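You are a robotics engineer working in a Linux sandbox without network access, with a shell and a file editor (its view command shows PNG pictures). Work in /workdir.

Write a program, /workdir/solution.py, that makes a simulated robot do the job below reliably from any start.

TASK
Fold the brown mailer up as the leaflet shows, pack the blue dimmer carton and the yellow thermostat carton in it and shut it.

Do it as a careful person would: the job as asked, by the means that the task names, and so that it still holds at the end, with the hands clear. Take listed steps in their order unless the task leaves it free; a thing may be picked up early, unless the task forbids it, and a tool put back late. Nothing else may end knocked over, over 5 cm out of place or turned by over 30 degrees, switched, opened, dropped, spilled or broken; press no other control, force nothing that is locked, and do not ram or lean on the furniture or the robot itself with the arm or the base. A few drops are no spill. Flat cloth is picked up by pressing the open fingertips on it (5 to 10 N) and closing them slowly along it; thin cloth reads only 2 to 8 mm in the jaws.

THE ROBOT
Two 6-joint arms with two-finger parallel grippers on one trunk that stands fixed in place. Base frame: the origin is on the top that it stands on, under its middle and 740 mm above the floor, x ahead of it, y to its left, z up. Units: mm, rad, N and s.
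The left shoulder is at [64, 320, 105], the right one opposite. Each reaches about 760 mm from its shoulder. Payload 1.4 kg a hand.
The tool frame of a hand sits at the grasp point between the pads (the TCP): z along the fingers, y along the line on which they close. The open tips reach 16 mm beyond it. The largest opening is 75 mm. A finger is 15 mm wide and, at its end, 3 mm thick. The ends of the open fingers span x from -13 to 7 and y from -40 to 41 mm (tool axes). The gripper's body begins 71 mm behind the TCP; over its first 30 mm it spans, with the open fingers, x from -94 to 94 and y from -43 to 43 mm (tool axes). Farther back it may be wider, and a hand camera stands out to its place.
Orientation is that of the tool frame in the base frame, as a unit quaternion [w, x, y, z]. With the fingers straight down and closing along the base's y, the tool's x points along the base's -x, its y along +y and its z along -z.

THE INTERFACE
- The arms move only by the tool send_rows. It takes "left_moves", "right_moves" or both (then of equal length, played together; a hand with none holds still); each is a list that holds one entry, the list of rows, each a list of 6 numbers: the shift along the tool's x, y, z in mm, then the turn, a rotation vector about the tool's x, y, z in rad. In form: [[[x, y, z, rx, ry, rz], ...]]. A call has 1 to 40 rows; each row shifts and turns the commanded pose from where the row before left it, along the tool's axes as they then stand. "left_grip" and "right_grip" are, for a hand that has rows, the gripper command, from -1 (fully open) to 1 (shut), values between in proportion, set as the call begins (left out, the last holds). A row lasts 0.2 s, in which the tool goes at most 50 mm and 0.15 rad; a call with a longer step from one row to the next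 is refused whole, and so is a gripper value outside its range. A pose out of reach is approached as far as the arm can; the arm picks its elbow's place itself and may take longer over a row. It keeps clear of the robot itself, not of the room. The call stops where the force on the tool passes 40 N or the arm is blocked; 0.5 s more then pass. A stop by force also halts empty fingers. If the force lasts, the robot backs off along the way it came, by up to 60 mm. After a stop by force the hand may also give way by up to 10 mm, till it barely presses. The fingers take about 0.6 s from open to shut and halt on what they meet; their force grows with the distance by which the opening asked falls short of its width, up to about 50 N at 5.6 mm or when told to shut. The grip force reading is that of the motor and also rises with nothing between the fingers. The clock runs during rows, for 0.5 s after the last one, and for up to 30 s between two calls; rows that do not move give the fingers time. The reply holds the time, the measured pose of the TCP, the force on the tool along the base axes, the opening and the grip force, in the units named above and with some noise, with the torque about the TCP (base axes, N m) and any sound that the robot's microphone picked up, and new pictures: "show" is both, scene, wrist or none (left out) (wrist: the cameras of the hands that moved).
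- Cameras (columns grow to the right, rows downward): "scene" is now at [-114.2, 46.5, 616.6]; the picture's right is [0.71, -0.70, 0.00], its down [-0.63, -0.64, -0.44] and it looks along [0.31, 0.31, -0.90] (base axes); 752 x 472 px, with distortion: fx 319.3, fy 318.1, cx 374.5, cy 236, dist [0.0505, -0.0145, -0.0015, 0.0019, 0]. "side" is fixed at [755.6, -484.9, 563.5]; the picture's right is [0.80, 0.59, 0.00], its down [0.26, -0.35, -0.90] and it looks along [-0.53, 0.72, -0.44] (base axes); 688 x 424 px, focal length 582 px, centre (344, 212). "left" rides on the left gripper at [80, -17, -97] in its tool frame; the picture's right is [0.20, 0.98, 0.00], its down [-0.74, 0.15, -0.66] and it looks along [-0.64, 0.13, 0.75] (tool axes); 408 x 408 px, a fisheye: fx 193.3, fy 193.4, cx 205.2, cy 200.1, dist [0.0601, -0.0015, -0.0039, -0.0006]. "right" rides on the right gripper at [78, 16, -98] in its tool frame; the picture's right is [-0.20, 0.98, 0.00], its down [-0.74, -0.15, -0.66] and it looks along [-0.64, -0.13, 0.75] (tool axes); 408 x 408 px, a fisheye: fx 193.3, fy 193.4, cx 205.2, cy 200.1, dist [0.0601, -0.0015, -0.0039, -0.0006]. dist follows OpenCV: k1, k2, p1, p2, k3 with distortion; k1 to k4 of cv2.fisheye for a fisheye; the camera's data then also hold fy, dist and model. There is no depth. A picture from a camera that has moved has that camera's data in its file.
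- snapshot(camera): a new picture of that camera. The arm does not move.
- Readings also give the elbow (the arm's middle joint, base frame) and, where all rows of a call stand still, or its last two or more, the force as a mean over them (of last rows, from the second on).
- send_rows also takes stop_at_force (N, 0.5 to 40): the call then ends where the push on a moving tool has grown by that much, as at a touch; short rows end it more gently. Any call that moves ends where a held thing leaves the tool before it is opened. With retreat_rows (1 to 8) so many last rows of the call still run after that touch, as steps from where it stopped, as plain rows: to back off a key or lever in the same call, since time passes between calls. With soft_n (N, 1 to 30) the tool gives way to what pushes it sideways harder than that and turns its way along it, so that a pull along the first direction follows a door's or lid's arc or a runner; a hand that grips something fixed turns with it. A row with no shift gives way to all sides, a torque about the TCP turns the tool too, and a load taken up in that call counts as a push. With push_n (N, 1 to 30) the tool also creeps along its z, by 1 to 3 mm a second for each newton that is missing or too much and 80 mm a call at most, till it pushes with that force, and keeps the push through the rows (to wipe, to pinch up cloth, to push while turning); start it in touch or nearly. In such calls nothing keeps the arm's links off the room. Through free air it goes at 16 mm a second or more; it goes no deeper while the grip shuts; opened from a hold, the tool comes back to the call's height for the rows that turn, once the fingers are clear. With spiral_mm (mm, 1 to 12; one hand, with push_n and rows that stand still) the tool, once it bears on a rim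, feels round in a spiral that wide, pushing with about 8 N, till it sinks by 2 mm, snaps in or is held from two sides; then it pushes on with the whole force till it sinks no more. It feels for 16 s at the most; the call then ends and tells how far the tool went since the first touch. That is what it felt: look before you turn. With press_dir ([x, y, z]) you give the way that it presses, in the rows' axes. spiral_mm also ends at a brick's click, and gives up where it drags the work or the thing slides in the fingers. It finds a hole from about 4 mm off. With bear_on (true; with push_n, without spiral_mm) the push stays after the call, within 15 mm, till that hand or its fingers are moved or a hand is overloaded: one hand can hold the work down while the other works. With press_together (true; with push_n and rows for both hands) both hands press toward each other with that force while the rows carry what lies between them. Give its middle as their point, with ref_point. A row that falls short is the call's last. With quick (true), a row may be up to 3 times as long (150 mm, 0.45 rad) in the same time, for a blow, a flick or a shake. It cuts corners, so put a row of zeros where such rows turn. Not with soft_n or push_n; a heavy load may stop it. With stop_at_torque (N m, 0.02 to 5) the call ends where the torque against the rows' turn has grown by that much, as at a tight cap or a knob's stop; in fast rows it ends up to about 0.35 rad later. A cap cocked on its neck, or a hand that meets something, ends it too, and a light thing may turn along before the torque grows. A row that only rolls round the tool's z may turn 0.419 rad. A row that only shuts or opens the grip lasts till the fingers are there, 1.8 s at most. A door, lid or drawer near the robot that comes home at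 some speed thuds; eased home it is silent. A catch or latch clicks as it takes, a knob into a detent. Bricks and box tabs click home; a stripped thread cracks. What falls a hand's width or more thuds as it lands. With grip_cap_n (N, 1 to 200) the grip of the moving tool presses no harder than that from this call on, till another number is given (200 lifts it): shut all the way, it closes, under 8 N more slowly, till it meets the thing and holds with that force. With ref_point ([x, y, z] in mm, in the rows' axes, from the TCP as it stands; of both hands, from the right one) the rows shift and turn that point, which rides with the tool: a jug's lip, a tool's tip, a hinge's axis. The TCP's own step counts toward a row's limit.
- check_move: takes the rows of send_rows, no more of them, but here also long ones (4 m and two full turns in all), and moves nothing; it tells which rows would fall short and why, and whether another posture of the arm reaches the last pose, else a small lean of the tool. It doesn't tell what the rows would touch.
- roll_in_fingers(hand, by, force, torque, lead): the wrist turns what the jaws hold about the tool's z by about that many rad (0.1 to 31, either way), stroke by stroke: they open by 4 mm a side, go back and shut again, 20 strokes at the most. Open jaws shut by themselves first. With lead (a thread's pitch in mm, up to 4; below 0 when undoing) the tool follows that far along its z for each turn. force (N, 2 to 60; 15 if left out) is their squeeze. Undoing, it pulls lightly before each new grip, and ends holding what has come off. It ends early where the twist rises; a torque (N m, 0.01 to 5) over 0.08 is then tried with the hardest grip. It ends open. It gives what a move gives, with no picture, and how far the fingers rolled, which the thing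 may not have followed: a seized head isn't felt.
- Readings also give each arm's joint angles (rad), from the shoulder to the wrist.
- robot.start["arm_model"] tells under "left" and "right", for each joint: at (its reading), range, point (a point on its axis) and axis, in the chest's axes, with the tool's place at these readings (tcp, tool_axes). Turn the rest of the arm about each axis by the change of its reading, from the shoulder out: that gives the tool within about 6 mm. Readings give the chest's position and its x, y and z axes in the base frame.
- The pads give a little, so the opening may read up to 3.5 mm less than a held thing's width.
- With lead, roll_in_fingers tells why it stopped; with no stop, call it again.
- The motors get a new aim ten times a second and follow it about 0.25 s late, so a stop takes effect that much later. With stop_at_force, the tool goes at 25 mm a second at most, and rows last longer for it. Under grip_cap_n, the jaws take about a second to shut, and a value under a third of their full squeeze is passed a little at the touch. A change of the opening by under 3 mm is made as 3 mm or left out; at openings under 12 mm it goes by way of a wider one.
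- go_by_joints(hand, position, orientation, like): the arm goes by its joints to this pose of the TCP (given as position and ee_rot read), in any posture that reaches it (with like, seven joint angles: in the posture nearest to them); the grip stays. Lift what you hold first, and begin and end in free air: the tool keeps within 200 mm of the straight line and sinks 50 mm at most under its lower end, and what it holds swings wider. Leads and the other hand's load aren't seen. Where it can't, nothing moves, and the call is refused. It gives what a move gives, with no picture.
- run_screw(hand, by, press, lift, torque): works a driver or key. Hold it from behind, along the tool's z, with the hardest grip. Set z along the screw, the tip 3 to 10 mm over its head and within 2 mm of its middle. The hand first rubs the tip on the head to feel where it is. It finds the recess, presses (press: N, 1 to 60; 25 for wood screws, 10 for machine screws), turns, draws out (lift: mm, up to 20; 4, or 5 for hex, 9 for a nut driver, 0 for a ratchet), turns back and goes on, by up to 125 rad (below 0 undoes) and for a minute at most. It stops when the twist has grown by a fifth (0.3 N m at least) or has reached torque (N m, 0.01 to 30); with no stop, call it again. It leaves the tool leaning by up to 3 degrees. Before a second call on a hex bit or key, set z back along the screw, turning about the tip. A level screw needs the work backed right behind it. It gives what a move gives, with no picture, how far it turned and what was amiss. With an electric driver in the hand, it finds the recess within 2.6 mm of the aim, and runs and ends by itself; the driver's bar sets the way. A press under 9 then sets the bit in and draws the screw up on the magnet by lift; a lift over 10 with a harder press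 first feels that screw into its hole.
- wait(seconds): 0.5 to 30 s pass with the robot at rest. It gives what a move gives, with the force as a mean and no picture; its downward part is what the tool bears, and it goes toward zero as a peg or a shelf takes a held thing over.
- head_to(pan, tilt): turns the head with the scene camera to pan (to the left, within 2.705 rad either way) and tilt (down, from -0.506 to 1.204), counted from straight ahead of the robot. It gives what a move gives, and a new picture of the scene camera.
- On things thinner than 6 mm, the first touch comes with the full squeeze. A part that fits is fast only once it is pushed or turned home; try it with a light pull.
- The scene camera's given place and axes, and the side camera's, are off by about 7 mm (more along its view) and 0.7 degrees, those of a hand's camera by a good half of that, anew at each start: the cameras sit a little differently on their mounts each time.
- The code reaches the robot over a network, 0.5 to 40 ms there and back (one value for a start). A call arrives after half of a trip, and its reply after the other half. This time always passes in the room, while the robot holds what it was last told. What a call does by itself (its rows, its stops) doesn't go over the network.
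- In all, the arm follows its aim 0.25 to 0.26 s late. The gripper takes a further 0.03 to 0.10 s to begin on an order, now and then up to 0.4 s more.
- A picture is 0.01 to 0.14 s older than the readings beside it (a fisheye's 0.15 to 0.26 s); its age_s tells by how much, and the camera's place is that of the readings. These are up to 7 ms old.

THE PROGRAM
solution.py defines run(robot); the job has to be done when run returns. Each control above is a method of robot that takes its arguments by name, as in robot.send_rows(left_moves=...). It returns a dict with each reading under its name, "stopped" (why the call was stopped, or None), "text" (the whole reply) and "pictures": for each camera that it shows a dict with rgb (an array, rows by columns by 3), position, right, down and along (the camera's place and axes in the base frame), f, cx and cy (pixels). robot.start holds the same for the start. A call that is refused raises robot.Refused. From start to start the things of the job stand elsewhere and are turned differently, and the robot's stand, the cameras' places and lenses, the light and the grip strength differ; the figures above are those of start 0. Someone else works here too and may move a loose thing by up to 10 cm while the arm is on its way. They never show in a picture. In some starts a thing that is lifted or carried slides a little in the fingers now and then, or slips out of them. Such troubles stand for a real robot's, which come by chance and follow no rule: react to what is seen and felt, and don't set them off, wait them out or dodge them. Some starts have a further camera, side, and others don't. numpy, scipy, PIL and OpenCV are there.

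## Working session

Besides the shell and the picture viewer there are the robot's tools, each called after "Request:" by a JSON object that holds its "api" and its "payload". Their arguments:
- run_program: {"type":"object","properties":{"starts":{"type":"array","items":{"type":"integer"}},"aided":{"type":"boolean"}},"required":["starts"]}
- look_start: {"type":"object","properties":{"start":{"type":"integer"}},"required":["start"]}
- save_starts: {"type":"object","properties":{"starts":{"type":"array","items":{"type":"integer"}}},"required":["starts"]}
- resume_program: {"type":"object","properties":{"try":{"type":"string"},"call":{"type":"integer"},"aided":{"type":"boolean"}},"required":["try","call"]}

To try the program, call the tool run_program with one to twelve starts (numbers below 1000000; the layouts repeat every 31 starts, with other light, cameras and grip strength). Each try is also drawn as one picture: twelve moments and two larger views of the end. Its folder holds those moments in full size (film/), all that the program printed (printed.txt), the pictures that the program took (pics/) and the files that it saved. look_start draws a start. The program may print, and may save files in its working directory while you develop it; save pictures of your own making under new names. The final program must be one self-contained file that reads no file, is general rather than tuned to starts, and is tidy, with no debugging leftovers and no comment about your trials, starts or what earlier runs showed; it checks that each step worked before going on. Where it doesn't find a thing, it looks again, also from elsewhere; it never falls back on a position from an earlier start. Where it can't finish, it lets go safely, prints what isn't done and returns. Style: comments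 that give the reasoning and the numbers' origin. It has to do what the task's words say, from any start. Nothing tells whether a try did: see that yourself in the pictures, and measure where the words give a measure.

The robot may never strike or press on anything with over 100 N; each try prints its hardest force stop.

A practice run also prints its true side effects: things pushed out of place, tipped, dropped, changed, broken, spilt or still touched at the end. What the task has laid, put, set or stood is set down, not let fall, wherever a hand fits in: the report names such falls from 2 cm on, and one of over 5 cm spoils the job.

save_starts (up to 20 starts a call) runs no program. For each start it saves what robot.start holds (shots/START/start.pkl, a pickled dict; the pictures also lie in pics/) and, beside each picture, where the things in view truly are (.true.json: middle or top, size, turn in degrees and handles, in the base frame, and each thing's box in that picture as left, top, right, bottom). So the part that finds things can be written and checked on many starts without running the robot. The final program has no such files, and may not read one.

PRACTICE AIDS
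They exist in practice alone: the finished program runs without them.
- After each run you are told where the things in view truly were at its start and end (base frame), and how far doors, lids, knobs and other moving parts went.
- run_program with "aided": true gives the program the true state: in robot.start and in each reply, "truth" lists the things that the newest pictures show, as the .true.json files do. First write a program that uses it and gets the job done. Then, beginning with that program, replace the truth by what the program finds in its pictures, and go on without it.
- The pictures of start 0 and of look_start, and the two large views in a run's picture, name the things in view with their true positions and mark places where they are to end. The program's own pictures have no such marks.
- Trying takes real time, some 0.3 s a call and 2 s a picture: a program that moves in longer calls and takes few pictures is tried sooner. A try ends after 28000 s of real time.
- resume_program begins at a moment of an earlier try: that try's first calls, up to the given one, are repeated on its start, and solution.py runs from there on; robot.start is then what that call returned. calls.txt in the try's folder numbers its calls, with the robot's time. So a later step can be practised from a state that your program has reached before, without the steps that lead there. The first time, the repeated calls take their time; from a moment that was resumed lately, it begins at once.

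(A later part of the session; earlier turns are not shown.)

```bash
cd /workdir; cat src/b2_model.py src/h_pack.py src/i_lid.py; cat dev/full.py dev/harness.py; cat b.sh
```

```text
# ------------------------------------------------------------------ the hinged mailer

def mirrored(half):
    return half + [(-x, y) for x, y in half[::-1]]


def panel_table():
    """name: (parent, a point of the crease, direction away from it, outline), all on the flat blank.
    Side panels are named with + or - for their side."""
    ear = [(90, 63), (145, 64.5), (145, 103.5), (119.5, 117.3), (90, 119.5)]
    table = {'floor': (None, (0, 59), (0, -1), mirrored([(93.3, -59), (93.3, 59)])),
             'front': ('floor', (0, -59), (0, -1), mirrored([(90, -121.3), (90, -59)])),
             'back': ('floor', (0, 59), (0, 1), mirrored([(90, 59), (90, 122)])),
             'lid': ('back', (0, 122), (0, 1), mirrored([(82.2, 122), (82.2, 236.2)])),
             'tuck': ('lid', (0, 236.2), (0, 1), mirrored([(77, 236.2), (77, 270), (74, 281), (66, 289), (55, 291.5)]))}
    for s, side in ((1, '+'), (-1, '-')):
        for name, parent, x, outline in (
                ('front ear', 'front', 90, [(x, -y) for x, y in ear]), ('back ear', 'back', 90, ear),
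                ('outer', 'floor', 93.3, [(93.3, -60), (156.3, -60), (156.3, 60), (93.3, 60)]),
                ('top', 'outer' + side, 156.3, [(156.3, -58), (163.1, -56), (163.1, 56), (156.3, 58)]),
                ('inner', 'top' + side, 163.1, [(163.1, -56), (223, -53), (223, 53), (163.1, 56)]),
                ('wing', 'lid', 82.2, [(82.2, 124), (100, 129), (116, 143.5), (128, 160), (135.5, 173), (135.5, 208),
                                       (82.2, 227.3)])):
            table[name + side] = (parent, (s * x, 0), (s, 0), [(s * x, y) for x, y in outline])
    return table


PANELS = panel_table()
MID = 1.5                                # the creases lie in the middle of the card


def panel_frames(angles):
    """For each panel the turn and shift that take its flat points to mailer axes; angles in degrees."""
    frames = {None: (np.eye(3), np.zeros(3))}
    for name, (parent, point, away, _) in PANELS.items():
        (R, t), point = frames[parent], vec(*point, MID)
        fold = rot(vec(away[1], -away[0], 0) * angles.get(name, 0) * RAD)
        frames[name] = (R @ fold, t + R @ (point - fold @ point))
    return frames


def on_panel(angles, name, x, y, z=MID):
    R, t = panel_frames(angles)[name]
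    return R @ vec(x, y, z) + t


def panel_cloud(outline, spacing=14):
    """Points all over a flat panel."""
    corners = np.array(outline, np.float32)
    (x0, y0), (x1, y1) = corners.min(0), corners.max(0)
    grid = [(x, y) for x in np.linspace(x0, x1, int((x1 - x0) / spacing) + 2)
            for y in np.linspace(y0, y1, int((y1 - y0) / spacing) + 2)]
    return np.array([(x, y, MID) for x, y in grid if cv2.pointPolygonTest(corners, (float(x), float(y)), True) > -4])


CLOUDS = {name: panel_cloud(panel[3]) for name, panel in PANELS.items()}


SIGN = {1: '+', -1: '-'}


def side_creases(side):
    return [name + SIGN[side] for name in ('front ear', 'back ear', 'outer', 'top', 'inner')]


class Mailer:
    """What is known of the mailer: its pose (x, y, yaw), its creases' angles in degrees, and which sides are locked."""

    def __init__(self, pose, angles=None, locked=()):
        self.pose, self.angles, self.locked = np.array(pose, float), dict.fromkeys(PANELS, 0) | (angles or {}), set(locked)

    def copy(self, angles=None):
        return Mailer(self.pose, self.angles | (angles or {}), self.locked)

    def lock(self, side):
        self.locked.add(side)
        self.angles.update(dict.fromkeys(side_creases(side) + ['front', 'back'], 90))

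    def cloud(self):
        frames = panel_frames(self.angles)
        return placed(self.pose, np.vstack([points @ frames[name][0].T + frames[name][1] for name, points in CLOUDS.items()]))

    def spreads(self):
        """The creases that are free to move, and by how much (degrees) a fit may turn each at one go."""
        fixed = ['floor'] + [name for side in self.locked for name in side_creases(side)]
        return {name: 1 if self.locked and name in ('front', 'back') else 5 for name in PANELS if name not in fixed}

    def choices(self):
        """For each loose part, all the ways in which it may stand."""
        parts = [] if self.locked else [[{name: a, 'floor': 0} for a in range(0, 110, 6)] for name in ('back', 'front')]
        if not self.locked and self.angles['back'] < 62:               # the lid may outweigh the floor and tip it up
            parts.append([{'floor': a, 'back': a, 'front': b} for a in range(0, 45, 4) for b in range(0, 61, 10)])
        shutting = len(self.locked) == 2
        parts.append([{'lid': a, 'tuck': b} for a in range(-12, 97 if shutting else 25, 6) for b in range(-15, 125 if shutting else 35, 12)])
        for side, sign in SIGN.items():
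            if shutting:
                parts.append([{'wing' + sign: a} for a in range(0, 130, 10)])
            if side not in self.locked:
                parts += [[{ear + sign: a} for a in range(-24, 110, 8)] for ear in ('front ear', 'back ear')]
                parts.append([{'outer' + sign: a, 'top' + sign: b, 'inner' + sign: b} for a in range(0, 91, 10) for b in range(0, 91, 10)])
        return parts


# ------------------------------------------------------------------ packing

CARRYING = (0, None, -90, 25)            # pitched, so that the hand's plate clears the standing lid


def over_carton(body, carton, arm):
    """Bring the open hand over a carton, and give it."""
    hand = Hand(body, arm, carton, 1)
    hand.reach(vec(0, 0, 92 if carton.foot == 3 else 62), CARRYING, min(carton.size[0] + 26, 75))
    return hand


def take_carton(hand, carton):
    """Grip a carton across its width, 2 mm over what it stands on; that is felt, since it tells how low to set it down."""
    body, low = hand.body, vec(0, 0, carton.foot + 3)
    hand.follow((low + 42 * UP, CARRYING), step=15)
    body.touch({hand.arm: hand.pose(low, CARRYING)}, known=False)
    low = low + hand.miss(low, CARRYING)[2] * UP
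    body.note('landed')
    if low[2] > carton.foot + 15:
        raise Trouble(f'the fingers came down on the {carton.name}')
    hand.go((low + 2 * UP, CARRYING), rest=0)
    hand.go((low + 2 * UP, CARRYING), opening=0, rest=7, grip_cap_n=25)
    body.note('gripped')
    if not body.holds(hand.arm, carton.size[0] - 6):
        raise Trouble(f'the fingers missed the {carton.name}')
    hand.arm.load = carton
    hand.go((vec(0, 0, 92 if carton.foot == 3 else 50), CARRYING), step=15)


def set_down(hand, point):
    """Lower the hand's carton till it stands at a point, and let go of it."""
    body, carton, low = hand.body, hand.arm.load, point + 5 * UP
    lag = hand.follow((low + 76 * UP, CARRYING), (low + 20 * UP, CARRYING), step=15) * (1, 1, 0)
    hand.go((low + lag - 5 * UP, CARRYING), step=5, rest=2)
    body.note('set')
    if hand.miss(low, CARRYING)[2] > 11:
        hand.go((low + 85 * UP, CARRYING), step=15)
        raise Trouble(f'the {carton.name} does not go down')
    hand.go((low + lag - 2 * UP, CARRYING), opening=carton.size[0] + 9, rest=4, grip_cap_n=200)
    hand.arm.load = None
    hand.go((low + vec(0, -8, 88), CARRYING), step=18)


# ------------------------------------------------------------------ the lid

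def on_lid(panel, x, y, z=MID, wing=0, **angles):
    """A point of the flat blank, and the turn of its panel, once the box stands and the lid's creases are at `angles`."""
    R, t = panel_frames({'back': 89, 'wing+': wing, **angles})[panel]
    return R @ vec(x, y, z) + t, R


def from_the_side(slant):
    """Tool axes, on the flat blank, of jaws that come in along X; by `slant` they point toward the box."""
    return rot_z(slant * RAD) @ vec([0, 0, -1], [-1, 0, 0], [0, 1, 0])


def together(hands, *waypoints, opening=None, **options):
    """Take both hands through the same waypoints, mirrored; a list gives each hand its own."""
    if opening is not None:
        options['grip'] = {hand.arm: opening for hand in hands}
    hands[0].body.move({hand.arm: [hand.pose(*(w[k] if isinstance(w, list) else w)) for w in waypoints]
                        for k, hand in enumerate(hands)}, **options)


def on_wing(wing, x=104):
    point, R = on_lid('wing+', x, 178 + (x - 104) * .33, wing=wing)
    return point, R @ from_the_side(18)


def take_wing(hand):
    angle = min(hand.mailer.angles['wing' + SIGN[hand.side]], 60)
    hand.reach(*on_wing(angle, 165), 55)
    hand.go(on_wing(angle), step=15)
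    hand.grip(*on_wing(angle), 'wing')


def crease_tuck(hand):
    """Twist the tuck over from the side. It is left half open: only its spring against the front wall keeps the lid shut."""
    def gripped(angle, x=54):
        point, R = on_lid('tuck', x, 263, tuck=angle)
        return point, R @ from_the_side(2)

    hand.reach(*gripped(0, 102), 60)
    hand.go(gripped(0), step=15)
    hand.grip(*gripped(0), 'tuck')
    hand.go(*((*gripped(a), -3 * UP) for a in np.linspace(0, 108, 5)), step=10, rest=SET)
    hand.body.note('twisted')
    hand.go(*(gripped(a) for a in (85, 65)), step=10)
    hand.go(gripped(65), opening=36, rest=2)
    hand.go(gripped(65, 100))
    hand.mailer.angles['tuck'] = 65


def fold_wings(hands):
    """Fold each wing flat on to the lid, from where it springs back to square. The other hand holds the box."""
    def astride(x, ahead, push=0):
        point, R = on_lid('lid', x, 178, MID + ahead)
        return point, R @ from_the_side(12), vec(-push, 0, -1)

    body = hands[0].body
    for hand in hands:
        hand.go(*((*on_wing(a), -1.5 * UP) for a in (30, 60, 85, 110, 85, 58)), step=12)
        hand.go(on_wing(56), opening=30, rest=2)
        hand.go(on_wing(56, 160), (vec(150, 10, 135), on_wing(25)[1]), astride(140, 5)[:2], step=18, rest=0)
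        body.note('released')
        for x, ahead, opening, push in ((110, 5, 50, 0), (85, 5, 50, 3), (65, 5, 50, 4), (50, 8, 36, 4), (45, 6, 20, 2), (45, 1.5, 0, 0)):
            hand.go(astride(x, ahead, push), opening=opening, step=8, rest=2)
        body.note('pinched')
    body.wait(5)
    together(hands, astride(45, 8), opening=36, rest=2)
    together(hands, astride(70, 5), astride(125, 5), step=12)
    body.note('wings done')
    hands[0].mailer.angles.update({'wing+': 95, 'wing-': 95})


def fold_lid_flaps(body, mailer):
    hands = [hand_at(body, mailer, side) for side in (1, -1)]
    take_wing(hands[1])
    if mailer.angles['tuck'] < 35:
        crease_tuck(hands[0])
    take_wing(hands[0])
    fold_wings(hands)


def lower_lid(body, mailer):
    """Break the lid's crease, which takes the wings inside the walls. The fingers' straight edge lies across the lid's
    corner and slides on it, so that the push is too steep to shift the box."""
    hand, across = hand_at(body, mailer, 1), (62, 140, -40, 0)

    def on_corner(lid, above=0):
        R = tool(*across[:3])
        return on_lid('lid', 20, 236.2, 0, lid=lid)[0] + (15 + lid / 4) * R[:, 2] - 6 * R[:, 0] + above * UP, across

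    hand.reach(*on_corner(0, 25))
    hand.go(*((*on_corner(lid), vec(0, -.4, -1) * force) for lid, force in ((3, 3), (15, 5), (26, 5), (36, 4), (46, 3))), step=8)
    hand.body.note('lid 46')
    hand.go((*on_corner(54), vec(0, 0, -2)), step=8, rest=SET)
    hand.body.note('lid 54')
    hand.go(on_corner(45, 10), on_corner(33, 30), step=10)
    mailer.angles['lid'] = 34


def tuck_in(body, mailer):
    """Straddle the corner of lid and tuck. The front finger bends the tuck till it clears the front wall, the rear one
    brings the lid down. The box is too light to bend the tuck against, so the other hand stands behind it."""
    def wedge(lid, tuck, radius, push=0, above=0):
        front, rear = on_lid('tuck', 5, 236.2 + radius, 0, lid=lid, tuck=tuck)[0], on_lid('lid', 5, 201, 0, lid=lid)[0]
        R = rot([np.arctan2(*(rear - front)[:0:-1]), 0, 0]) @ tool(45, 180, 0)
        return ((front + rear) / 2 - 6 * R[:, 0] - above * R[:, 2], R, vec(0, push, 0)), np.linalg.norm(front - rear)

    hand, stop = (hand_at(body, mailer, side) for side in (1, -1))
    behind, leaning = vec(15, 64, 46), rot([-20 * RAD, 0, 0]) @ tool(50, 180, 0)
    stop.reach(behind + vec(20, 25, 25), leaning)
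    stop.go((behind, leaning), step=10)
    lid, tuck = mailer.angles['lid'], mailer.angles['tuck']
    (point, R, _), width = wedge(lid, tuck, 44, above=30)
    hand.reach(point, R, width)
    hand.go(wedge(lid, tuck, 44)[0], wedge(lid + 5, tuck + 3, 44, .5)[0], step=8)
    hand.body.note('seated')
    for lid, tuck, radius, push in ((42, 82, 43, 1.5), (47, 100, 41, 2.5), (52, 117, 39, 3), (61, 117, 37, 3), (70, 113, 34, 2.5)):
        waypoint, width = wedge(lid, tuck, radius, push)
        together((hand, stop), [waypoint, (behind, leaning, vec(0, -push, 0))], grip={hand.arm: width}, step=6, rest=2)
        hand.body.note(f'wedge {lid} {tuck} {hand.miss(*waypoint[:2])}')
    body.wait(4)
    together((hand, stop), [wedge(70, 113, 34, above=4)[0], (behind + vec(0, 5, 0), leaning)], grip={hand.arm: 54}, step=8)
    together((hand, stop), [wedge(70, 113, 34, above=60)[0], (behind + vec(60, 25, 60), leaning)], step=12)
    mailer.angles.update(lid=68, tuck=106)


def press_shut(body, mailer):
    """Press the lid home and hold it till its crease has set."""
    hand, upright = hand_at(body, mailer, 1), (10, 160, -60, 0)

    def on_top(lid, force=0, above=0):
        return on_lid('lid', 5, 215, -2, lid=lid)[0] + above * UP, upright, -force * UP

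    lid = mailer.angles['lid']
    hand.reach(*on_top(lid, above=25)[:2])
    hand.go(on_top(lid), on_top(82, 6), on_top(90, 12), step=6, rest=SET)
    hand.body.note('pressed')
    hand.go(on_top(90), on_top(90, above=10), step=3, rest=0)
    hand.go(on_top(90, above=55))
    mailer.angles.update(lid=90, tuck=91)
# dev hooks for the whole job
import builtins
def print(*a): P('##',*a); builtins.print(*a) if str(a[0]).startswith(('Not done','The mailer is')) else None
SH={'front':'f','back':'b','lid':'l','tuck':'t'}
def short(n): return SH.get(n) or ''.join(w[0] for w in n[:-1].split())+n[-1]
def truth_angles(r):
    out={}
    for n,v in r.T.items():
        if 'now' not in v: continue
        w=n.split(); sd={'right':'+','left':'-'}.get(w[0],''); k=' '.join(w[1:] if sd else w)
        k={'front wall':'front','back wall':'back','tuck flap':'tuck','outer wall':'outer','wall top':'top','inner wall':'inner','lid wing':'wing'}.get(k,k)
        out[k+sd]=v['now']
    return out
def _seen(b,m,doubt,shown):
    r=b.robot; T=truth_angles(r); s=f'{r.n} t{r.t:.0f} seen {m.pose[:2].round()} {wrap(m.pose[2])/RAD:.0f} d{doubt:.3f} s{shown:.2f}'
    if hasattr(r,'M'): e=m.pose-r.pose(); s+=f" e{e[:2]} {wrap(e[2])/RAD:.1f}"+(f" TILT{r.M['tilt']}" if r.M['tilt']>2 else '')
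    import sys
    if sys._getframe(1).f_code.co_name=='look':
        fixed=[n for sd in m.locked for n in side_creases(sd)]
        s+=' '+' '.join(f"{short(n)}{a:.0f}"+(f"({T[n]:.0f})" if n in T and abs(T[n]-a)>4 else '') for n,a in m.angles.items() if n!='floor' and n not in fixed and max(abs(a),abs(T.get(n,0)))>6)
        if m.locked: s+=f' L{sorted(m.locked)}'
    else: s='   '+s
    P(s)
Body.seen=_seen
Body.surveyed=lambda b,S:P('survey',[S.count(a) for a in (None,*b.arms)],*[a.offset/([RAD]*6+[1]*3) for a in b.arms],b.head_shift,((S.poses[-1]-b.robot.pose()+[0,0,np.pi])%[1e9,1e9,2*np.pi]*[0,0,1/RAD]-[0,0,180])[2:] if hasattr(b.robot,'M') else '',(S.poses[-1]-b.robot.pose())[:2] if hasattr(b.robot,'M') else '')
Body.planned=lambda b,step,cost,goal,least:P(f'   plan {step.name}: here {cost:.2f}'+('' if goal is None else f' -> {(goal*[1,1,1/RAD]).round()} {least:.2f}')+f' cpu{time.process_time():.0f}')
def _begin(b,step):
    r=b.robot; r.tag=step.name; P(f'== {r.n} t{r.t:.0f} {step.name} #{len(step.tried_at)}')
    j=r.job; pickle.dump(dict(n=r.n,arms=[(a.offset,a.mount,a.command) for a in b.arms],head=b.head_shift,m=vars(j.mailer),room=vars(j.room),cartons=[vars(c) for c in j.cartons],step=step.name),open(f'state{r.n}.pkl','wb'))
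Body.begin=_begin
def _cs(b,c,exp):
    t=b.robot.T.get(c.name); P(f'   carton {c.colour} {c.pose[:2]} {c.pose[2]/RAD:.0f} foot{c.foot} w{c.size[0]} vs head {(c.pose-exp)*[1,1,1/RAD]}',c.pose[:2]-t['centre'][:2] if t else '')
Body.carton_seen=_cs
NOTES=(); LATEST=1e11
def _note(b,tag,*a):
    r=b.robot
    if r.tag.startswith(NOTES):
        r.rep('      '+tag,*[a for a in b.arms if a.pose()[0][2]<108 or abs(a.pose()[0][1])<300])
Body.note=_note; Rehearsal.note=lambda *a:None
_Job=Job
class Job(_Job):
    def __init__(s,r): P('wall',time.strftime('%H:%M:%S')); assert time.time()<LATEST; super().__init__(r); r.job=s; r.body=s.body
run=main(run)
Rehearsal.variant=lambda b,s:True
def _variant(b,side):
    v=(side>0)^(int(abs(b.robot.start['right_position'][2])*10)%2==0); P('   variant','AB'[v]); return v
Body.variant=_variant

# ================================================================== DEV HARNESS
import pickle, time, traceback
np.set_printoptions(precision=1, suppress=True, linewidth=220)
_OUT = open('out.txt', 'w')
import builtins
def P(*a): builtins.print(*a, file=_OUT, flush=True)
class Spy:
    def __init__(s, robot):
        s._r = robot; s.start = robot.start; s.Refused = robot.Refused; s.T = {}; s.log = []; s.n = 0; s.t = 0; s.body = None; s.tag = ''
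        s.note('start', {}, robot.start)
    def note(s, name, k, r):
        s.t = r.get('t', s.t)
        if r.get('truth'):
            s.T = {t['name'].replace('brown mailer ', ''): t for t in r['truth']}
            if 'brown mailer' in s.T: s.M = s.T['brown mailer']
        cm = {a.name: (a.command, a.offset.copy(), a.mount) for a in s.body.arms} if s.body else None
        s.log.append(dict(n=s.n, name=name, tag=s.tag, args={a: b for a, b in k.items() if 'moves' not in a}, reply=dict(r), cmd=cm))
        if r.get('stopped') or 'out of reach' in r.get('text', ''):
            P(f'  !! call {s.n} {s.tag}:', (r.get('stopped') or [l for l in r['text'].split('\n') if 'reach' in l][0])[:260])
        for l in r.get('text', '').split('\n'):
            if any(w in l for w in ('sound', 'click', 'heard', 'thud')): P(f'  ~~ call {s.n} {s.tag}:', l[:160])
    def __getattr__(s, name):
        def f(**k):
            r = getattr(s._r, name)(**k); s.n += 1; s.note(name, k, r); return r
        return f
    def pose(s): return vec(*s.M['centre'][:2], s.M['yaw'] * RAD)
    def ang(s, n): return s.T[n]['now'] if n in s.T else float('nan')
    def hinges(s):
        sh = lambda n: ''.join(w[0] for w in n.split())
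        return ' '.join(f"{sh(n)}={v['now']:.0f}" for n, v in sorted(s.T.items()) if abs(v.get('now', 0)) > 1.5)
    def rep(s, tag, *arms):
        t = f'{s.n} {tag}:'
        if hasattr(s, 'M'):
            m = s.pose(); Rm = rot_z(m[2]); c = vec(m[0], m[1], 0)
            for a in arms:
                p = a.pose()[0]
                t += f" {a.name[0]} {Rm.T @ (p - c)} e{Rm.T @ (p - a.aim()[0])} F{Rm.T @ a.force} w{a.opening:.0f}"
            t += f" | M{s.M['centre'][:2]} {s.M['yaw']} t{s.M['tilt']} " + s.hinges()
        P(t)
def main(f):
    def run(robot):
        spy = Spy(robot); t0 = time.process_time()
        try: f(spy)
        except Exception as e: P('EXC', ' < '.join(f'{f.name}:{f.lineno}' for f in traceback.extract_tb(e.__traceback__)[:0:-1]), repr(e)[:200])
        P(f'calls {spy.n} t {spy.t} cpu {time.process_time() - t0:.0f}', time.strftime('%H:%M:%S'))
        pickle.dump(spy.log, open('log.pkl', 'wb'))
    return run
#!/bin/bash
# b.sh [extra python line] : dev build of the whole job
cd /workdir; cat src/*.py dev/harness.py dev/full.py > solution.py
for a in "$@"; do if [ -f "$a" ]; then cat "$a" >> solution.py; else echo "$a" >> solution.py; fi; done; python3 -m py_compile solution.py
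```

```bash
cd /workdir; cat src/a_geom.py; ls runs | tail -30; cat tmp/lg.py; cat tmp/pr.py
```

```text
import re
from contextlib import contextmanager, suppress
from functools import partial
from itertools import islice

import cv2
import numpy as np
from scipy.ndimage import map_coordinates
from scipy.optimize import least_squares, minimize
from scipy.spatial import cKDTree
from scipy.spatial.distance import cdist

RAD = np.pi / 180
UP = np.array([0., 0., 1.])


class Trouble(Exception):
    """A step could not be done; the text says which."""


# ------------------------------------------------------------------ geometry

def vec(*a):
    return np.array(a, float)


def unit(v):
    return np.asarray(v, float) / np.linalg.norm(v)


def rot(w):
    return cv2.Rodrigues(np.array(w, float))[0]


def rot_z(a):
    return rot([0, 0, a])


def rotvec(R):
    v = vec(R[2, 1] - R[1, 2], R[0, 2] - R[2, 0], R[1, 0] - R[0, 1]) / 2
    s, c = np.linalg.norm(v), (np.trace(R) - 1) / 2
    if c < -.9:
        return cv2.Rodrigues(R)[0][:, 0]
    return v * (np.arctan2(s, c) / s if s > 1e-9 else 1)


def from_quat(q):
    v = np.array(q[1:], float)
    return rot(unit(v) * 2 * np.arctan2(np.linalg.norm(v), q[0]))


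def to_quat(R):
    turn = rotvec(R)
    angle = np.linalg.norm(turn)
    return np.r_[np.cos(angle / 2), turn / 2 * np.sinc(angle / 2 / np.pi)]


def wrap(a):
    return (a + np.pi) % (2 * np.pi) - np.pi


def sind(a):
    return np.sin(np.asarray(a) * RAD)


def cosd(a):
    return np.cos(np.asarray(a) * RAD)


def tool(tilt, toward, camera):
    """Tool axes: the fingers lean by `tilt` from straight down so that their tips lead in the
    direction `toward`; the camera side (tool x) faces `camera`. All three are in degrees."""
    upright = rot_z(camera * RAD) @ np.diag([1., -1., -1.])
    return rot(vec(sind(toward), -cosd(toward), 0) * tilt * RAD) @ upright


# ------------------------------------------------------------------ the arms' kinematics
# Link lengths and ranges are those of robot.start["arm_model"]. The wrist axes are such that
# the inverse has a closed form, so every row can be checked before it is sent.

JOINT_LOW = vec(-2.583, -1.536, .035, -1.536, -1.536, -2.059)
JOINT_HIGH = vec(3.019, 2.059, 3.054, 1.536, 1.536, 2.059)
JOINT_STIFFNESS = vec(80, 80, 80, 10, 10, 10) * 1e3      # N mm per rad, from sag under known pushes
WRIST_TO_TCP = vec(44, 0, 166.3)
TIP = vec(0, 0, 16)                      # middle of the fingertips, in tool axes


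def forward(q, shoulder):
    a, b, c = np.cumsum(q[1:4])
    r = 20 + 264 * np.sin(a) + 245 * np.sin(b) - 60 * np.cos(b) + 74 * np.sin(c)
    z = 264 * np.cos(a) + 245 * np.cos(b) + 60 * np.sin(b) + 74 * np.cos(c)
    R = rot_z(q[0]) @ rot([0, c, 0]) @ rot([q[4], 0, 0]) @ rot_z(q[5])
    return shoulder + vec(r * np.cos(q[0]), r * np.sin(q[0]), z) + R @ WRIST_TO_TCP, R


def inverse(p, R, shoulder):
    """Joint angles for a TCP pose, and how far the arm is from being stretched out (100 mm as one)."""
    w = p - R @ WRIST_TO_TCP - shoulder
    q1 = np.arctan2(w[1], w[0])
    m = rot_z(-q1) @ R
    c = np.arctan2(m[0, 2], m[2, 2]) % (2 * np.pi)
    r, z = np.hypot(w[0], w[1]) - 20 - 74 * np.sin(c), w[2] - 74 * np.cos(c)
    fore, d = np.hypot(245, 60), np.hypot(r, z)
    e = np.arccos(np.clip((d * d - 264 ** 2 - fore ** 2) / (2 * 264 * fore), -1, 1))
    a = np.arctan2(r, z) - np.arctan2(fore * np.sin(e), 264 + fore * np.cos(e))
    q3 = e + np.arctan2(60, 245)
    q = vec(q1, a, q3, c - a - q3, -np.arcsin(np.clip(m[1, 2], -1, 1)), np.arctan2(m[1, 0], m[1, 1]))
    return q, (510 - d) / 100


def to_segment(points, a, b):
    u = np.clip((points - a) @ (b - a) / ((b - a) @ (b - a)), 0, 1)
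    return np.linalg.norm(points - a - u[:, None] * (b - a), axis=1)


# Balls round the hand's camera, rack ends, fingertips and wrist (tool axes, radius); their sizes and
# those of the robot's foot, upper arm and mast are fitted to what check_move refuses.
HAND_BALLS = vec([88, 0, -108, 20], [17, 0, -112, 20], [-79, 50, -72, 15], [-79, -50, -72, 15], [0, 35, -15, 24],
                 [0, -35, -15, 24], [-60, 0, -157, 40])


def body_gap(q, shoulder):
    """How far (mm) the hand is from its own arm and from the head's mast."""
    p, R = forward(q, shoulder)
    balls, out = HAND_BALLS[:, :3] @ R.T + p, vec(np.cos(q[0]), np.sin(q[0]), 0)
    pivot = shoulder + 20 * out
    elbow = pivot + 264 * (np.sin(q[1]) * out + np.cos(q[1]) * UP)
    rods = ((shoulder - 105 * UP, pivot, 58), (pivot, elbow, 45), (vec(25, 0, 0), vec(-181, 0, 612), 50))
    return min((to_segment(balls, a, b) - HAND_BALLS[:, 3]).min() - radius for a, b, radius in rods)


def arm_balls(q, shoulder, opening):
    """Balls (x, y, z, radius) that wrap the whole arm: fingers, the plate that they run on, motor, camera, links."""
    p, R = forward(q, shoulder)
    w, camera = opening / 2, -17 * np.sign(shoulder[1])
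    half = vec([0, w + 1, 9, 7], [-7, w + 3, -8, 12], [-14, w + 5, -32, 18], [-10, w + 8, -56, 18], [-48, w + 5, -50, 16],
               [-80, 33, -82, 18], [-44, 33, -84, 18], [-8, 33, -84, 18], [-78, 10, -72, 18])
    hand = np.vstack([np.stack([half, half * [1, -1, 1, 1]], 1).reshape(-1, 4), [-44, 0, -120, 32], [-44, 0, -162, 34],
                      [10, camera * .4, -118, 12], [35, camera * .6, -114, 12], [60, camera * .8, -110, 12],
                      [86, camera, -104, 17]])
    out = vec(np.cos(q[0]), np.sin(q[0]), 0)
    upper, fore, last = (np.sin(a) * out + np.cos(a) * UP for a in np.cumsum(q[1:4]))
    wrist = p - R @ WRIST_TO_TCP
    links = [wrist - 74 * last - u * fore for u in np.linspace(0, 245, 8)] + [wrist + 58 * np.cross(last, np.cross(UP, out))]
    links += [shoulder + 20 * out + u * upper for u in np.linspace(0, 264, 7)]
    links.append(links[-1] - 45 * fore)                                # the forearm's housing stands out behind the elbow
    return np.vstack([np.c_[hand[:, :3] @ R.T + p, hand[:, 3]], np.c_[links, np.repeat([36, 45], [8, 9])]])


def gap_between(a, b):
    return (cdist(a[:, :3], b[:, :3]) - a[:, 3:] - b[:, 3]).min()


# ------------------------------------------------------------------ cameras

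def tints(colour):
    """log(R/G) and log(G/B), which hardly change with the light's strength or with shade."""
    logs = np.log(colour + 6)
    return logs[..., 0] - logs[..., 1], logs[..., 1] - logs[..., 2]


TOP_TINT = vec(-.19, .13)                # of the green top in neutral light; card is then at (0.18, 0.26)


def balanced(colour):
    """A picture without its colour cast, which is judged by the commonest green in it."""
    pixels = colour[::4, ::4][colour[::4, ::4, 1] > 60]
    red, yellow = tints(pixels)
    red, yellow = red[yellow - red > .2], yellow[yellow - red > .2]      # grey stays under that in any cast
    counts = np.histogram2d(red, yellow, 40, [(-.5, -.1), (-.1, .3)])[0]
    peak = np.unravel_index(cv2.GaussianBlur(counts, (0, 0), 2).argmax(), counts.shape) * vec(.01, .01) + (-.495, -.095)
    top = np.hypot(red - peak[0], yellow - peak[1]) < .06
    if top.sum() < 300:
        return colour
    cast = vec(np.median(red[top]), np.median(yellow[top])) - TOP_TINT
    return np.maximum((colour + 6) * np.exp([-cast[0], 0, cast[1]]) - 6, 0).astype(np.float32)


class View:
    """A picture with its lens, the best known place of its camera, and balls round the arms as they then stood."""

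    def __init__(self, picture, balls=()):
        self.balls = balls
        self.fisheye = picture.get('model') == 'fisheye'
        self.dist = picture.get('dist', [0] * 5)
        self.focal = vec(picture['f'], picture.get('fy', picture['f']))
        self.centre = vec(picture['cx'], picture['cy'])
        u, _, v = np.linalg.svd(np.array([picture[k] for k in ('right', 'down', 'along')]).T)
        self.R, self.t = self.given = u @ v, np.array(picture['position'], float)
        self.smooth = balanced(cv2.GaussianBlur(picture['rgb'].astype(np.float32), (0, 0), .7))

    def project(self, points, shift=None):
        """Pixels of points; far outside the picture for those that the lens cannot see."""
        R, t = (self.R, self.t) if shift is None else self.shifted(shift)
        c, d = (np.asarray(points, float) - t) @ R, self.dist
        if self.fisheye:
            r = np.hypot(c[..., 0], c[..., 1]) + 1e-9
            angle = np.arctan2(r, c[..., 2])
            a2 = angle * angle
            k = angle * (1 + a2 * (d[0] + a2 * (d[1] + a2 * (d[2] + a2 * d[3])))) / r
            x, y, seen = c[..., 0] * k, c[..., 1] * k, angle < 1.3
        else:
            z = np.maximum(c[..., 2], 1e-3)
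            x, y = c[..., 0] / z, c[..., 1] / z
            r2 = x * x + y * y
            k, seen = 1 + r2 * (d[0] + r2 * (d[1] + r2 * d[4])), r2 < 2.6
            x, y = (x * k + 2 * d[2] * x * y + d[3] * (r2 + 2 * x * x),
                    y * k + d[2] * (r2 + 2 * y * y) + 2 * d[3] * x * y)
        return np.where(seen[..., None], np.stack([x, y], -1) * self.focal + self.centre, -1e4)

    def shifted(self, shift):
        """The camera's pose after a small move: three mm, then three turns as mm at 200 mm."""
        return rot(shift[3:] / 200) @ self.R, self.t + shift[:3]

    def move(self, shift):
        self.R, self.t = self.shifted(shift)

    def jacobian(self, points, normals):
        """How far the points' pixels go along `normals` for each part of a small camera move."""
        uv = self.project(points)
        return np.array([((self.project(points, e) - uv) * normals).sum(1) for e in np.eye(6) * .01]).T / .01

    def across(self, points, tangents, outward):
        """Pixels of edge points and the edge's normals in the picture, pointing outward."""
        uv = self.project(points)
        along = self.project(points + tangents) - uv
        n = np.c_[along[:, 1], -along[:, 0]]
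        n /= np.linalg.norm(n, axis=1)[:, None] + 1e-9
        return uv, n * np.sign(((self.project(points + outward) - uv) * n).sum(1))[:, None]


def remounted(given, shift):
    """A camera's pose when it sits off on its mount by a small move in its own axes."""
    R, t = given
    return R @ rot(shift[3:] / 200), t + R @ shift[:3]


def sample(image, uv, outside=0.):
    return map_coordinates(image, [uv[..., 1], uv[..., 0]], order=1, cval=outside)


def profiles(image, uv, normals, reach, outside=0.):
    """The image across each edge point, at every half pixel up to `reach`."""
    s = np.arange(-reach, reach + .01, .5)
    return s, sample(image, uv[:, None] + normals[:, None] * s[:, None], outside)


def peaks(s, strength, least):
    """Where each profile's edge strength peaks (the centroid of the peak), and whether it does."""
    k, top = strength.argmax(1), strength.max(1)
    w = np.clip(strength - top[:, None] / 2, 0, None) * (abs(np.arange(len(s)) - k[:, None]) < 4)
    return (w * s).sum(1) / (w.sum(1) + 1e-9), (top > least) & (k > 0) & (k < len(s) - 1)

081_start3
082_start1
083_start1
084_start0
084_start11
084_start15
084_start2
084_start22
084_start25
084_start3
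084_start4
084_start5
084_start6
084_start7
084_start8
085_start25
086_start25
087_start8
088_start0
088_start11
088_start15
088_start2
088_start22
088_start25
088_start3
088_start4
088_start5
088_start6
088_start7
088_start8
# lg.py RUN a b : readings of calls a..b in mailer axes, with the true hinges
import sys,pickle,glob,os,re; sys.path.insert(0,'/workdir'); os.chdir('/workdir/tmp')
from solution import *
import builtins; print=builtins.print
d=(glob.glob(f'../runs/{sys.argv[1]}') or sorted(glob.glob(f'../runs/{sys.argv[1]}*')))[-1]; log=pickle.load(open(d+'/log.pkl','rb')); a,b=int(sys.argv[2]),int(sys.argv[3]); M=None; H={}; last={}
st=pickle.load(open('../shots/0/start.pkl','rb')); arms={n:Arm(n,st) for n in('left','right')}
f=lambda v:','.join(f'{x:.0f}' for x in v).replace('-0,','0,')
for e in log:
    r=e['reply']
    for t in r.get('truth') or []:
        if t['name']=='brown mailer': M=vec(*t['centre'][:2],t['yaw']*RAD); H['M']=f"{f(t['centre'][:2])},{t['yaw']:.0f}"+(f" tilt{t['tilt']}" if t['tilt']>1 else '')
        elif 'now' in t: H[''.join(w[0] for w in t['name'].split()[2:])]=f"{t['now']:.0f}".replace('-0','0')
    for A in arms.values(): A.read(r)
    if a<=e['n']<=b:
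        s=f"{e['n']} t{r.get('t',0):.0f} {'' if e['name']=='send_rows' else e['name'][:4]}"
        for n,A in arms.items():
            A.command,A.offset,_=e['cmd'][n]; p=A.pose()[0]; fr=M if M is not None else np.zeros(3)
            t=f" | {n[0]} {f(within(fr,p))} e{f(rot_z(-fr[2])@(p-A.aim()[0]))} F{f(rot_z(-fr[2])@A.force)} w{A.opening:.0f}"+(f" g{r[n+'_gripper_force']:.0f}" if r.get(n+'_gripper_force',0)>2 and A.opening>.8 else '')
            key=np.r_[p,A.opening,A.aim()[0],r.get(n+'_gripper_force',0)/3]
            if (abs(p[1])<330 or p[2]<100) and (n not in last or abs(key-last[n]).max()>2): s+=t; last[n]=key
        ch={k:v for k,v in H.items() if last.get(k,'0')!=v}; last.update(ch)
        print(s,'|',' '.join(f'{k}={v}' for k,v in ch.items()),r.get('heard') or '',(r.get('stopped') or '')[:50])
# statistics of the prise: state at the edge, and after the lift
import sys,pickle,glob,os; sys.path.insert(0,'/workdir'); os.chdir('/workdir/tmp')
from solution import *
import builtins; print=builtins.print
st=pickle.load(open('../shots/0/start.pkl','rb'))
f=lambda v:','.join(f'{x:.1f}' for x in v)
for d in sorted(sum((glob.glob(f'../runs/{a}*') for a in sys.argv[2:]),[])):
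    log=pickle.load(open(d+'/log.pkl','rb')); arms={n:Arm(n,st) for n in('left','right')}; M=None; rows=[]
    for e in log:
        r=e['reply']; H={}
        for t in r.get('truth') or []:
            if t['name']=='brown mailer': M=vec(*t['centre'][:2],t['yaw']*RAD); H['tilt']=t['tilt']
            elif 'now' in t: H[''.join(w[0] for w in t['name'].split()[2:])]=t['now']
        for A in arms.values(): A.read(r)
        if not e['cmd'] or not e['tag'].startswith(sys.argv[1]): continue
        S={}
        for n,A in arms.items():
            A.command,A.offset,_=e['cmd'][n]; p,R=A.pose(); Rm=rot_z(-M[2])
            S[n]=(within(M,p),Rm@(p-A.aim()[0]),Rm@A.force,Rm@R[:,2],np.hypot(*(p-A.shoulder)[:2]))
        rows.append((e['n'],S,H))
    for (n0,S0,H0),(n1,S1,H1),(n2,S2,H2) in zip(rows,rows[1:],rows[2:]):
        for n in S1:
            p,e,F,z,r=S1[n]; ax=1 if sys.argv[1]=='raise the back' else 0
            edge=121.3 if ax else 223
            if abs(abs(p[ax])-edge)<9 and p[2]<8 and abs(e[ax])>25 and S0[n][0][2]<5:
                q,e2,F2,z2,_=S2[n]; sg=-np.sign(p[ax])
                print(d[8:],n1,n[0],f'r{r:.0f} z0 {S0[n][0][2]:.1f} F{S0[n][2][2]:.0f} edge',f(p),'e',f(e),'F',f(F),f'lean{np.degrees(z[ax]*sg):.1f},{np.degrees(z[1-ax]):.1f}','->',f'e{e2[ax]:.0f} lean{np.degrees(z2[ax]*sg):.0f}','tilt',H2.get('tilt'),'fw',H2.get('fw'), 'SLIP' if abs(e2[ax])<12 else '')
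```

```bash
cd /workdir; for s in 8 11 3 25 4 7; do echo "--- $s"; cut -c1-330 runs/088_start$s/out.txt | grep -A7 "^== .*crease" | grep "twisted\|pushed over\|variant\|seen.*[0-9] [fb]" | sed -e 's/ l \[.*| M\[[^]]*\]//; s/ r \[.*| M\[[^]]*\]//' | cut -c1-200; done
```

```text
--- 8
   variant B
276 t643 seen [309.  -6.] -90 d0.000 s1.00 e[1.5 3.5] -0.5 f73 b71 fe+89 be+82 fe-89 be-86 o-8 t-49(66) i-45(23)
   variant A
299 t702 seen [309.  -5.] -90 d0.000 s1.00 e[1.6 3.4] -0.4 f73 b70 fe+88 be+82 o+11 t+44(55) i+42(28) fe-89(85) be-86 o-8 t-51(66) i-43(23)
313 t743 seen [310.  -5.] -90 d0.000 s1.00 e[1.5 3.2] -0.0 f89 b86 fe+90(86) be+82 o+8 t+44(55) i+43(28) fe-87 be-87 o-4 t-49(66) i-45(23)
--- 11
   variant B
252 t589 seen [295.   3.] -90 d0.000 s1.00 e[0.1 1.5] -0.5 f74 b74 fe+91 be+84 o+9 t+88(64) i+91(28) fe-86 be-80
   variant A
275 t649 seen [295.   3.] -89 d0.000 s1.00 e[0.4 1.3] -0.3 f74 b74 fe+90 be+84 o+9 t+43(58) i+42(25) fe-86 be-80 o-9 t-48 i-25(21)
289 t690 seen [295.   3.] -90 d0.000 s1.00 e[0.5 1.4] -0.5 f90 b90 fe+92 be+83 o+9 t+43(58) i+41(25) fe-89(84) be-79 t-39(49) i-34(21)
--- 3
   variant A
238 t578 seen [338. -82.] -91 d0.006 s1.00 e[ 5.3 -1.5] 0.8 f72 b76 fe+89(85) be+86(82) fe-84 be-86 o-10 t-34(45) i-30(17)
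247 t604 seen [294.  -1.] -91 d0.003 s0.99 e[ 4.3 -1.6] 0.2 f72 b76 fe+89(85) be+85 fe-86 be-85 o-12 t-35(45) i-28(17)
   variant B
273 t673 seen [294.   0.] -91 d0.003 s0.99 e[ 3.9 -0.6] -0.3 f73 b75 fe+89(85) be+85 o+10 t+48(67) i+49(22) fe-87 be-86 o-11 t-37(45) i-27(17)
287 t714 seen [296.   1.] -92 d0.006 s0.99 e[5.8 0.3] -0.5 f88 b84 fe+87 be+84 o+8 t+49(67) i+44(22) fe-88 be-88 o-3(8) t-39(45) i-29(17)
--- 25
   variant B
272 t618 seen [281.  -1.] -90 d0.001 s1.00 e[-0.7  0.1] 0.5 f66 b71 fe+86 be+82 fe-82 be-81 o-16(11) t-42(69) i-41(16)
   variant A
295 t678 seen [281.   0.] -90 d0.001 s1.00 e[-1.   1.2] 0.1 f66 b71 fe+85 be+81 o+15(10) t+39(56) i+37(21) fe-83 be-81 o-16(11) t-44(69) i-40(16)
309 t720 seen [284.  -0.] -90 d0.001 s1.00 e[2.2 0.8] 0.3 f78 b88 fe+85 be+84(78) t+41(56) i+42(21) fe-82 be-80 o-6 t-48(69) i-41(16)
--- 4
   variant A
237 t558 seen [336. -60.] -100 d0.014 s1.00 e[ 3.8 -1.1] 0.0 f63 b75 fe+88 be+82 t+-7(-0) fe-80 be-82 o-13 t-31(36) i-30(25)
246 t584 seen [326. -24.] -91 d0.006 s1.00 e[ 3.2 -0.8] -0.6 f62 b74 t7 fe+87 be+82 fe-80 be-83 o-13 t-30(36) i-30(25)
   variant B
272 t655 seen [326. -23.] -91 d0.006 s1.00 e[3.  0.4] -1.0 f62 b73 t6 fe+86 be+82 o+16(11) t+43(68) i+44(20) fe-80 be-84 o-12 t-31(36) i-31(25)
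286 t697 seen [330. -23.] -90 d0.006 s1.00 e[ 6.1 -0.3] -0.0 f76 b86 fe+89(84) be+82 o+1(8) t+49(68) i+48(20) fe-82 be-83 o-6 t-31(36) i-33(25)
--- 7
   variant B
215 t521 seen [299.  -1.] -89 d0.000 s1.00 e[ 0.1 -0.6] 0.2 f75 b73 fe+89 be+84 fe-90 be-84 o-7 t-48(66) i-48(24)
   variant A
238 t581 seen [300.  -1.] -88 d0.000 s1.00 e[ 0.9 -0.7] -0.5 f75 b73 fe+88 be+84 o+9 t+42(53) i+39(23) fe-89 be-84 o-7 t-50(66) i-46(24)
252 t623 seen [301.  -1.] -88 d0.000 s1.00 e[ 0.2 -1. ] 0.2 f89 b86 fe+89(85) be+87(82) o+5 t+40(53) i+40(23) fe-87 be-85 o-6 t-52(66) i-44(24)
```

```bash
cd /workdir; grep -n "^==" runs/088_start11/out.txt | head -20; grep -n "^==" runs/084_start8/out.txt | head -30
```

```text
16:== 66 t132 raise the back wall #1
20:== 103 t225 raise the front wall #1
26:== 130 t313 fold the right ears in #1
32:== 173 t404 fold the left ears in #1
36:== 205 t472 fold the right ears in #2
40:== 226 t519 crease the right side wall #1
45:== 252 t589 crease the left side wall #1
50:== 275 t649 right the long walls #1
54:== 289 t690 roll the right side wall over #1
60:== 317 t744 roll the right side wall over #2
67:== 355 t827 roll the left side wall over #1
71:== 382 t880 roll the left side wall over #2
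77:== 418 t954 roll the left side wall over #3
83:== 454 t1031 roll the left side wall over #4
89:== 490 t1108 roll the left side wall over #5
14:== 58 t122 raise the back wall #1
18:== 91 t211 raise the front wall #1
24:== 118 t299 fold the left ears in #1
30:== 133 t340 fold the left ears in #2
36:== 148 t379 fold the left ears in #3
40:== 177 t445 fold the right ears in #1
44:== 206 t508 crease the left side wall #1
48:== 232 t567 crease the right side wall #1
52:== 258 t625 right the long walls #1
56:== 272 t667 roll the left side wall over #1
61:== 305 t736 roll the right side wall over #1
66:== 336 t796 pack the blue dimmer carton #1
71:== 355 t836 pack the yellow thermostat carton #1
78:== 393 t912 fold the wings and the tuck #1
82:== 432 t1012 lower the lid #1
85:== 439 t1041 tuck the lid in #1
88:== 455 t1083 press the lid shut #1
```

```bash
cd /workdir; python3 tmp/lg.py 088_start11 227 250 | cut -c1-190; echo; python3 tmp/lg.py 088_start11 290 353 | cut -c1-190
```

```text
227 t527  | r 244,-14,50 e0,1,4 F-1,-1,0 w0 | M=295,1,-89 rfe=88 fw=76 lfe=84 rbe=82 bw=70 lbe=79 tf=-1  
228 t531  | l -40,-12,87 e-2,-2,-2 F-1,-1,0 w0 |   
229 t532 head |   
230 t534  | l -27,-11,13 e0,-1,1 F-1,0,1 w0 |   
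231 t538  | l -33,-12,1 e53,38,45 F-1,-1,19 w0 | M=294,1,-89  
232 t539  | r 234,-13,11 e-1,2,2 F0,1,1 w0 |   
233 t541  | r 234,-13,1 e-1,1,10 F1,0,9 w0 |   
234 t544  | r 225,-13,1 e48,-6,-4 F12,-1,3 w0 | M=294,2,-89  
235 t545  | r 204,-13,49 e43,-6,-0 F9,2,6 w0 | rwt=12 riw=37  
236 t546  | r 190,-13,57 e34,-6,4 F8,2,9 w0 | rwt=4 riw=61  
237 t548  | r 244,-14,28 e0,1,2 F-1,0,2 w0 | rwt=1 riw=28  
238 t552  | r 191,-13,29 e1,1,-2 F1,2,-1 w50 |   
239 t554  | r 146,-10,47 e12,3,-10 F7,1,0 w50 | row=19 rwt=5 riw=33  
240 t555  | r 148,-10,42 e11,4,-4 F6,-1,3 w21 | M=295,2,-89 row=29 rwt=2 riw=26  
241 t556  | r 150,-10,38 e9,4,-2 F6,-1,5 w2 g51 | row=33 rwt=-2 riw=10  
242 t565  | r 156,-11,12 e2,3,5 F2,-1,2 w2 g52 | row=2 rwt=92 riw=23  
243 t566  | r 155,-10,28 e6,4,-0 F-2,5,0 w2 g50 | row=18 rwt=52 riw=17  
244 t568  | r 138,-16,48 e2,-2,-3 F0,-1,-3 w36 | row=20 riw=25  
245 t569  | r 153,-13,114 e-2,1,-1 F-1,0,-3 w36 | row=13  
246 t571  | r 193,-13,53 e0,1,1 F2,1,0 w0 |   
247 t577  | r 134,-17,19 e2,2,2 F3,0,3 w0 | row=2 rwt=112 riw=45 rbe=87 bw=71  
248 t580  | r 197,-17,64 e-2,-2,-1 F-1,-1,-0 w0 | row=12 rwt=64 riw=28 rbe=82  
249 t582  | l -37,-12,84 e-1,-1,-5 F4,3,-0 w0 |   
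250 t586  |   

290 t698  | r 207,-16,51 e1,0,2 F1,-1,1 w40 | M=295,2,-89 rfe=88 fw=92 row=9 rwt=58 lfe=84 riw=25 low=6 rbe=82 bw=87 lwt=49 liw=21 lbe=79 llw=1 tf=-1  
291 t702  | l -102,3,92 e-2,-2,2 F1,0,1 w48 |   
292 t703 head |   
293 t704  | l -101,3,51 e-1,-2,1 F0,0,0 w48 |   
294 t705  | l -98,5,22 e-1,-2,1 F-1,1,2 w48 |   
295 t707  | l -93,4,20 e-2,-3,-2 F-3,-1,-0 w21 |   
296 t710  | l -91,5,12 e2,0,11 F1,0,9 w3 g8 | M=299,1,-88 lfe=88 bw=88 lbe=89  
297 t711  | l -91,5,12 e2,0,15 F-1,-2,12 w2 g52 |   
298 t713  | r 167,-23,23 e0,0,-0 F3,2,0 w40 | row=12 rwt=75 riw=30  
299 t716  | l -86,4,12 e-10,6,14 F-5,0,11 w2 g51 | r 93,-23,81 e7,5,12 F9,-3,10 w40 | M=305,18,-88 rfe=89 row=68 rwt=98 lfe=93 riw=8 rbe=87 lbe=92  
300 t718  | r 87,-23,76 e-4,13,31 F10,-4,15 w46 | rwt=100 riw=5 lbe=93  
301 t720  | r 82,-23,71 e4,7,31 F9,-4,18 w49 | M=305,19,-88 rwt=106 riw=-4  
302 t721  | r 87,-23,66 e8,4,38 F9,-5,23 w38 | rwt=109 riw=-8  
303 t723  | r 91,-24,63 e-11,12,54 F7,-6,29 w32 g5 | rwt=100 riw=5  
304 t724  | r 92,-23,62 e-13,13,61 F8,-6,33 w28 g7 | rwt=93 riw=14  
305 t725  | r 93,-22,64 e-12,6,50 F2,-4,28 w27 g7 | rwt=94 riw=13  
306 t726  | r 98,-21,69 e-7,7,55 F2,-4,28 w15 | row=63 rwt=92 lfe=92 riw=18 lbe=92  stopped in row 1 (right hand): the force on the to
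307 t727 go_b | l -86,6,13 e0,0,-0 F-2,0,1 w2 g52 | r 98,-21,69 e0,0,0 F0,-2,-1 w15 |   
308 t728  |   
309 t729  | r 105,-22,69 e8,-1,0 F0,0,1 w35 | rwt=90 riw=19 rbe=89  
310 t731  | r 105,-37,128 e4,2,-3 F0,1,-1 w35 | rwt=64 riw=11  
311 t732 go_b | M=305,18,-88  
312 t733  |   
313 t734  | l -88,6,13 e0,0,0 F1,1,0 w22 | lfe=86 lbe=82  
314 t736  | l -88,-21,69 e-1,1,-2 F-1,0,-1 w22 | row=37 lbe=79  
315 t740  | rbe=83  
316 t743  |   
317 t744 head |   
318 t752  | r 208,-17,49 e1,0,-0 F1,0,1 w40 |   
319 t756  | l -100,4,92 e0,-1,2 F-1,0,1 w48 |   
320 t757 head |   
321 t758  | l -100,4,51 e0,-1,1 F3,0,1 w48 |   
322 t760  | l -97,6,23 e1,0,2 F0,0,1 w48 |   
323 t762  | l -94,4,20 e-2,-1,-1 F-4,-3,-2 w21 |   
324 t764  | l -90,6,13 e3,2,12 F0,-1,9 w3 g8 | M=307,18,-88 rfe=88 row=35 lfe=89 lbe=90  
325 t765  | l -90,5,12 e3,2,16 F-1,-2,12 w2 g51 | M=308,18,-88  
326 t767  | r 169,-19,24 e1,1,1 F0,0,4 w40 |   
327 t771  | r 80,-21,64 e10,-2,-5 F5,-1,2 w40 | rfe=90 row=90 rwt=65 rbe=90  
328 t772  | r 75,-22,57 e-1,6,12 F5,-3,4 w46 | rwt=68 riw=25  
329 t774  | r 70,-20,45 e7,2,6 F5,-1,4 w48 | M=308,19,-88 fw=91 rwt=71 lfe=90 riw=46  
330 t776  | r 75,-18,30 e11,-1,3 F4,-2,3 w36 | M=307,20,-89 rwt=82 lfe=91 riw=62 lbe=91  
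331 t778  | r 81,-20,13 e-9,5,5 F2,-2,1 w30 | rwt=98  
332 t779  | r 80,-21,12 e-11,5,12 F3,-2,5 w28 g12 | M=308,20,-89 row=89 riw=63  
333 t780  | r 82,-19,14 e-9,-2,-0 F-2,2,-0 w27 g8 | rwt=96 riw=65  
334 t782  | l -88,6,12 e1,5,16 F-1,-2,10 w2 g51 | r 90,-20,14 e-2,-3,0 F0,0,-0 w9 g51 | M=308,21,-89 row=90 rwt=74 riw=106 lwt=48  
335 t784  | r 90,-20,14 e-2,-3,0 F-2,2,0 w9 g9 |   
336 t786  | r 90,-19,10 e-2,-2,18 F0,0,12 w9 g9 | rwt=79 riw=102  
337 t787  | r 92,-19,13 e0,-2,1 F2,-2,-1 w30 | rwt=80 riw=100  
338 t788  | r 91,-17,83 e-1,0,-2 F1,-1,-3 w30 | riw=99  
339 t790  | r 91,-18,78 e-1,-1,0 F-2,2,1 w0 |   
340 t793  | r 92,-19,69 e-20,23,39 F1,-1,19 w0 | rwt=81 riw=98 click, click 
341 t795  | r 91,-18,89 e-1,-1,-1 F0,0,-1 w0 | rwt=82  
342 t796  | l -96,-1,11 e-2,-1,-3 F0,-2,-3 w40 | lfe=84 lbe=79  
343 t798  | l -98,0,88 e-2,-1,-2 F0,0,-1 w40 |   
344 t801  |   
345 t806  |   
346 t807 head |   
347 t814  | l -48,-57,93 e-1,2,1 F0,1,1 w50 |   
348 t815 head |   
349 t817  | l -48,-59,38 e0,0,2 F3,4,3 w50 |   
350 t818  | l -48,-59,38 e-1,-1,1 F0,0,1 w2 g51 |   
351 t820  | l -48,-60,38 e-2,-2,-0 F-1,-1,0 w2 g51 | M=294,0,-89  
352 t821  | l -46,-57,38 e0,-1,2 F0,1,2 w40 | M=293,0,-89  
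353 t822  | l -47,-57,88 e-1,0,-3 F0,1,-1 w40 |   
```

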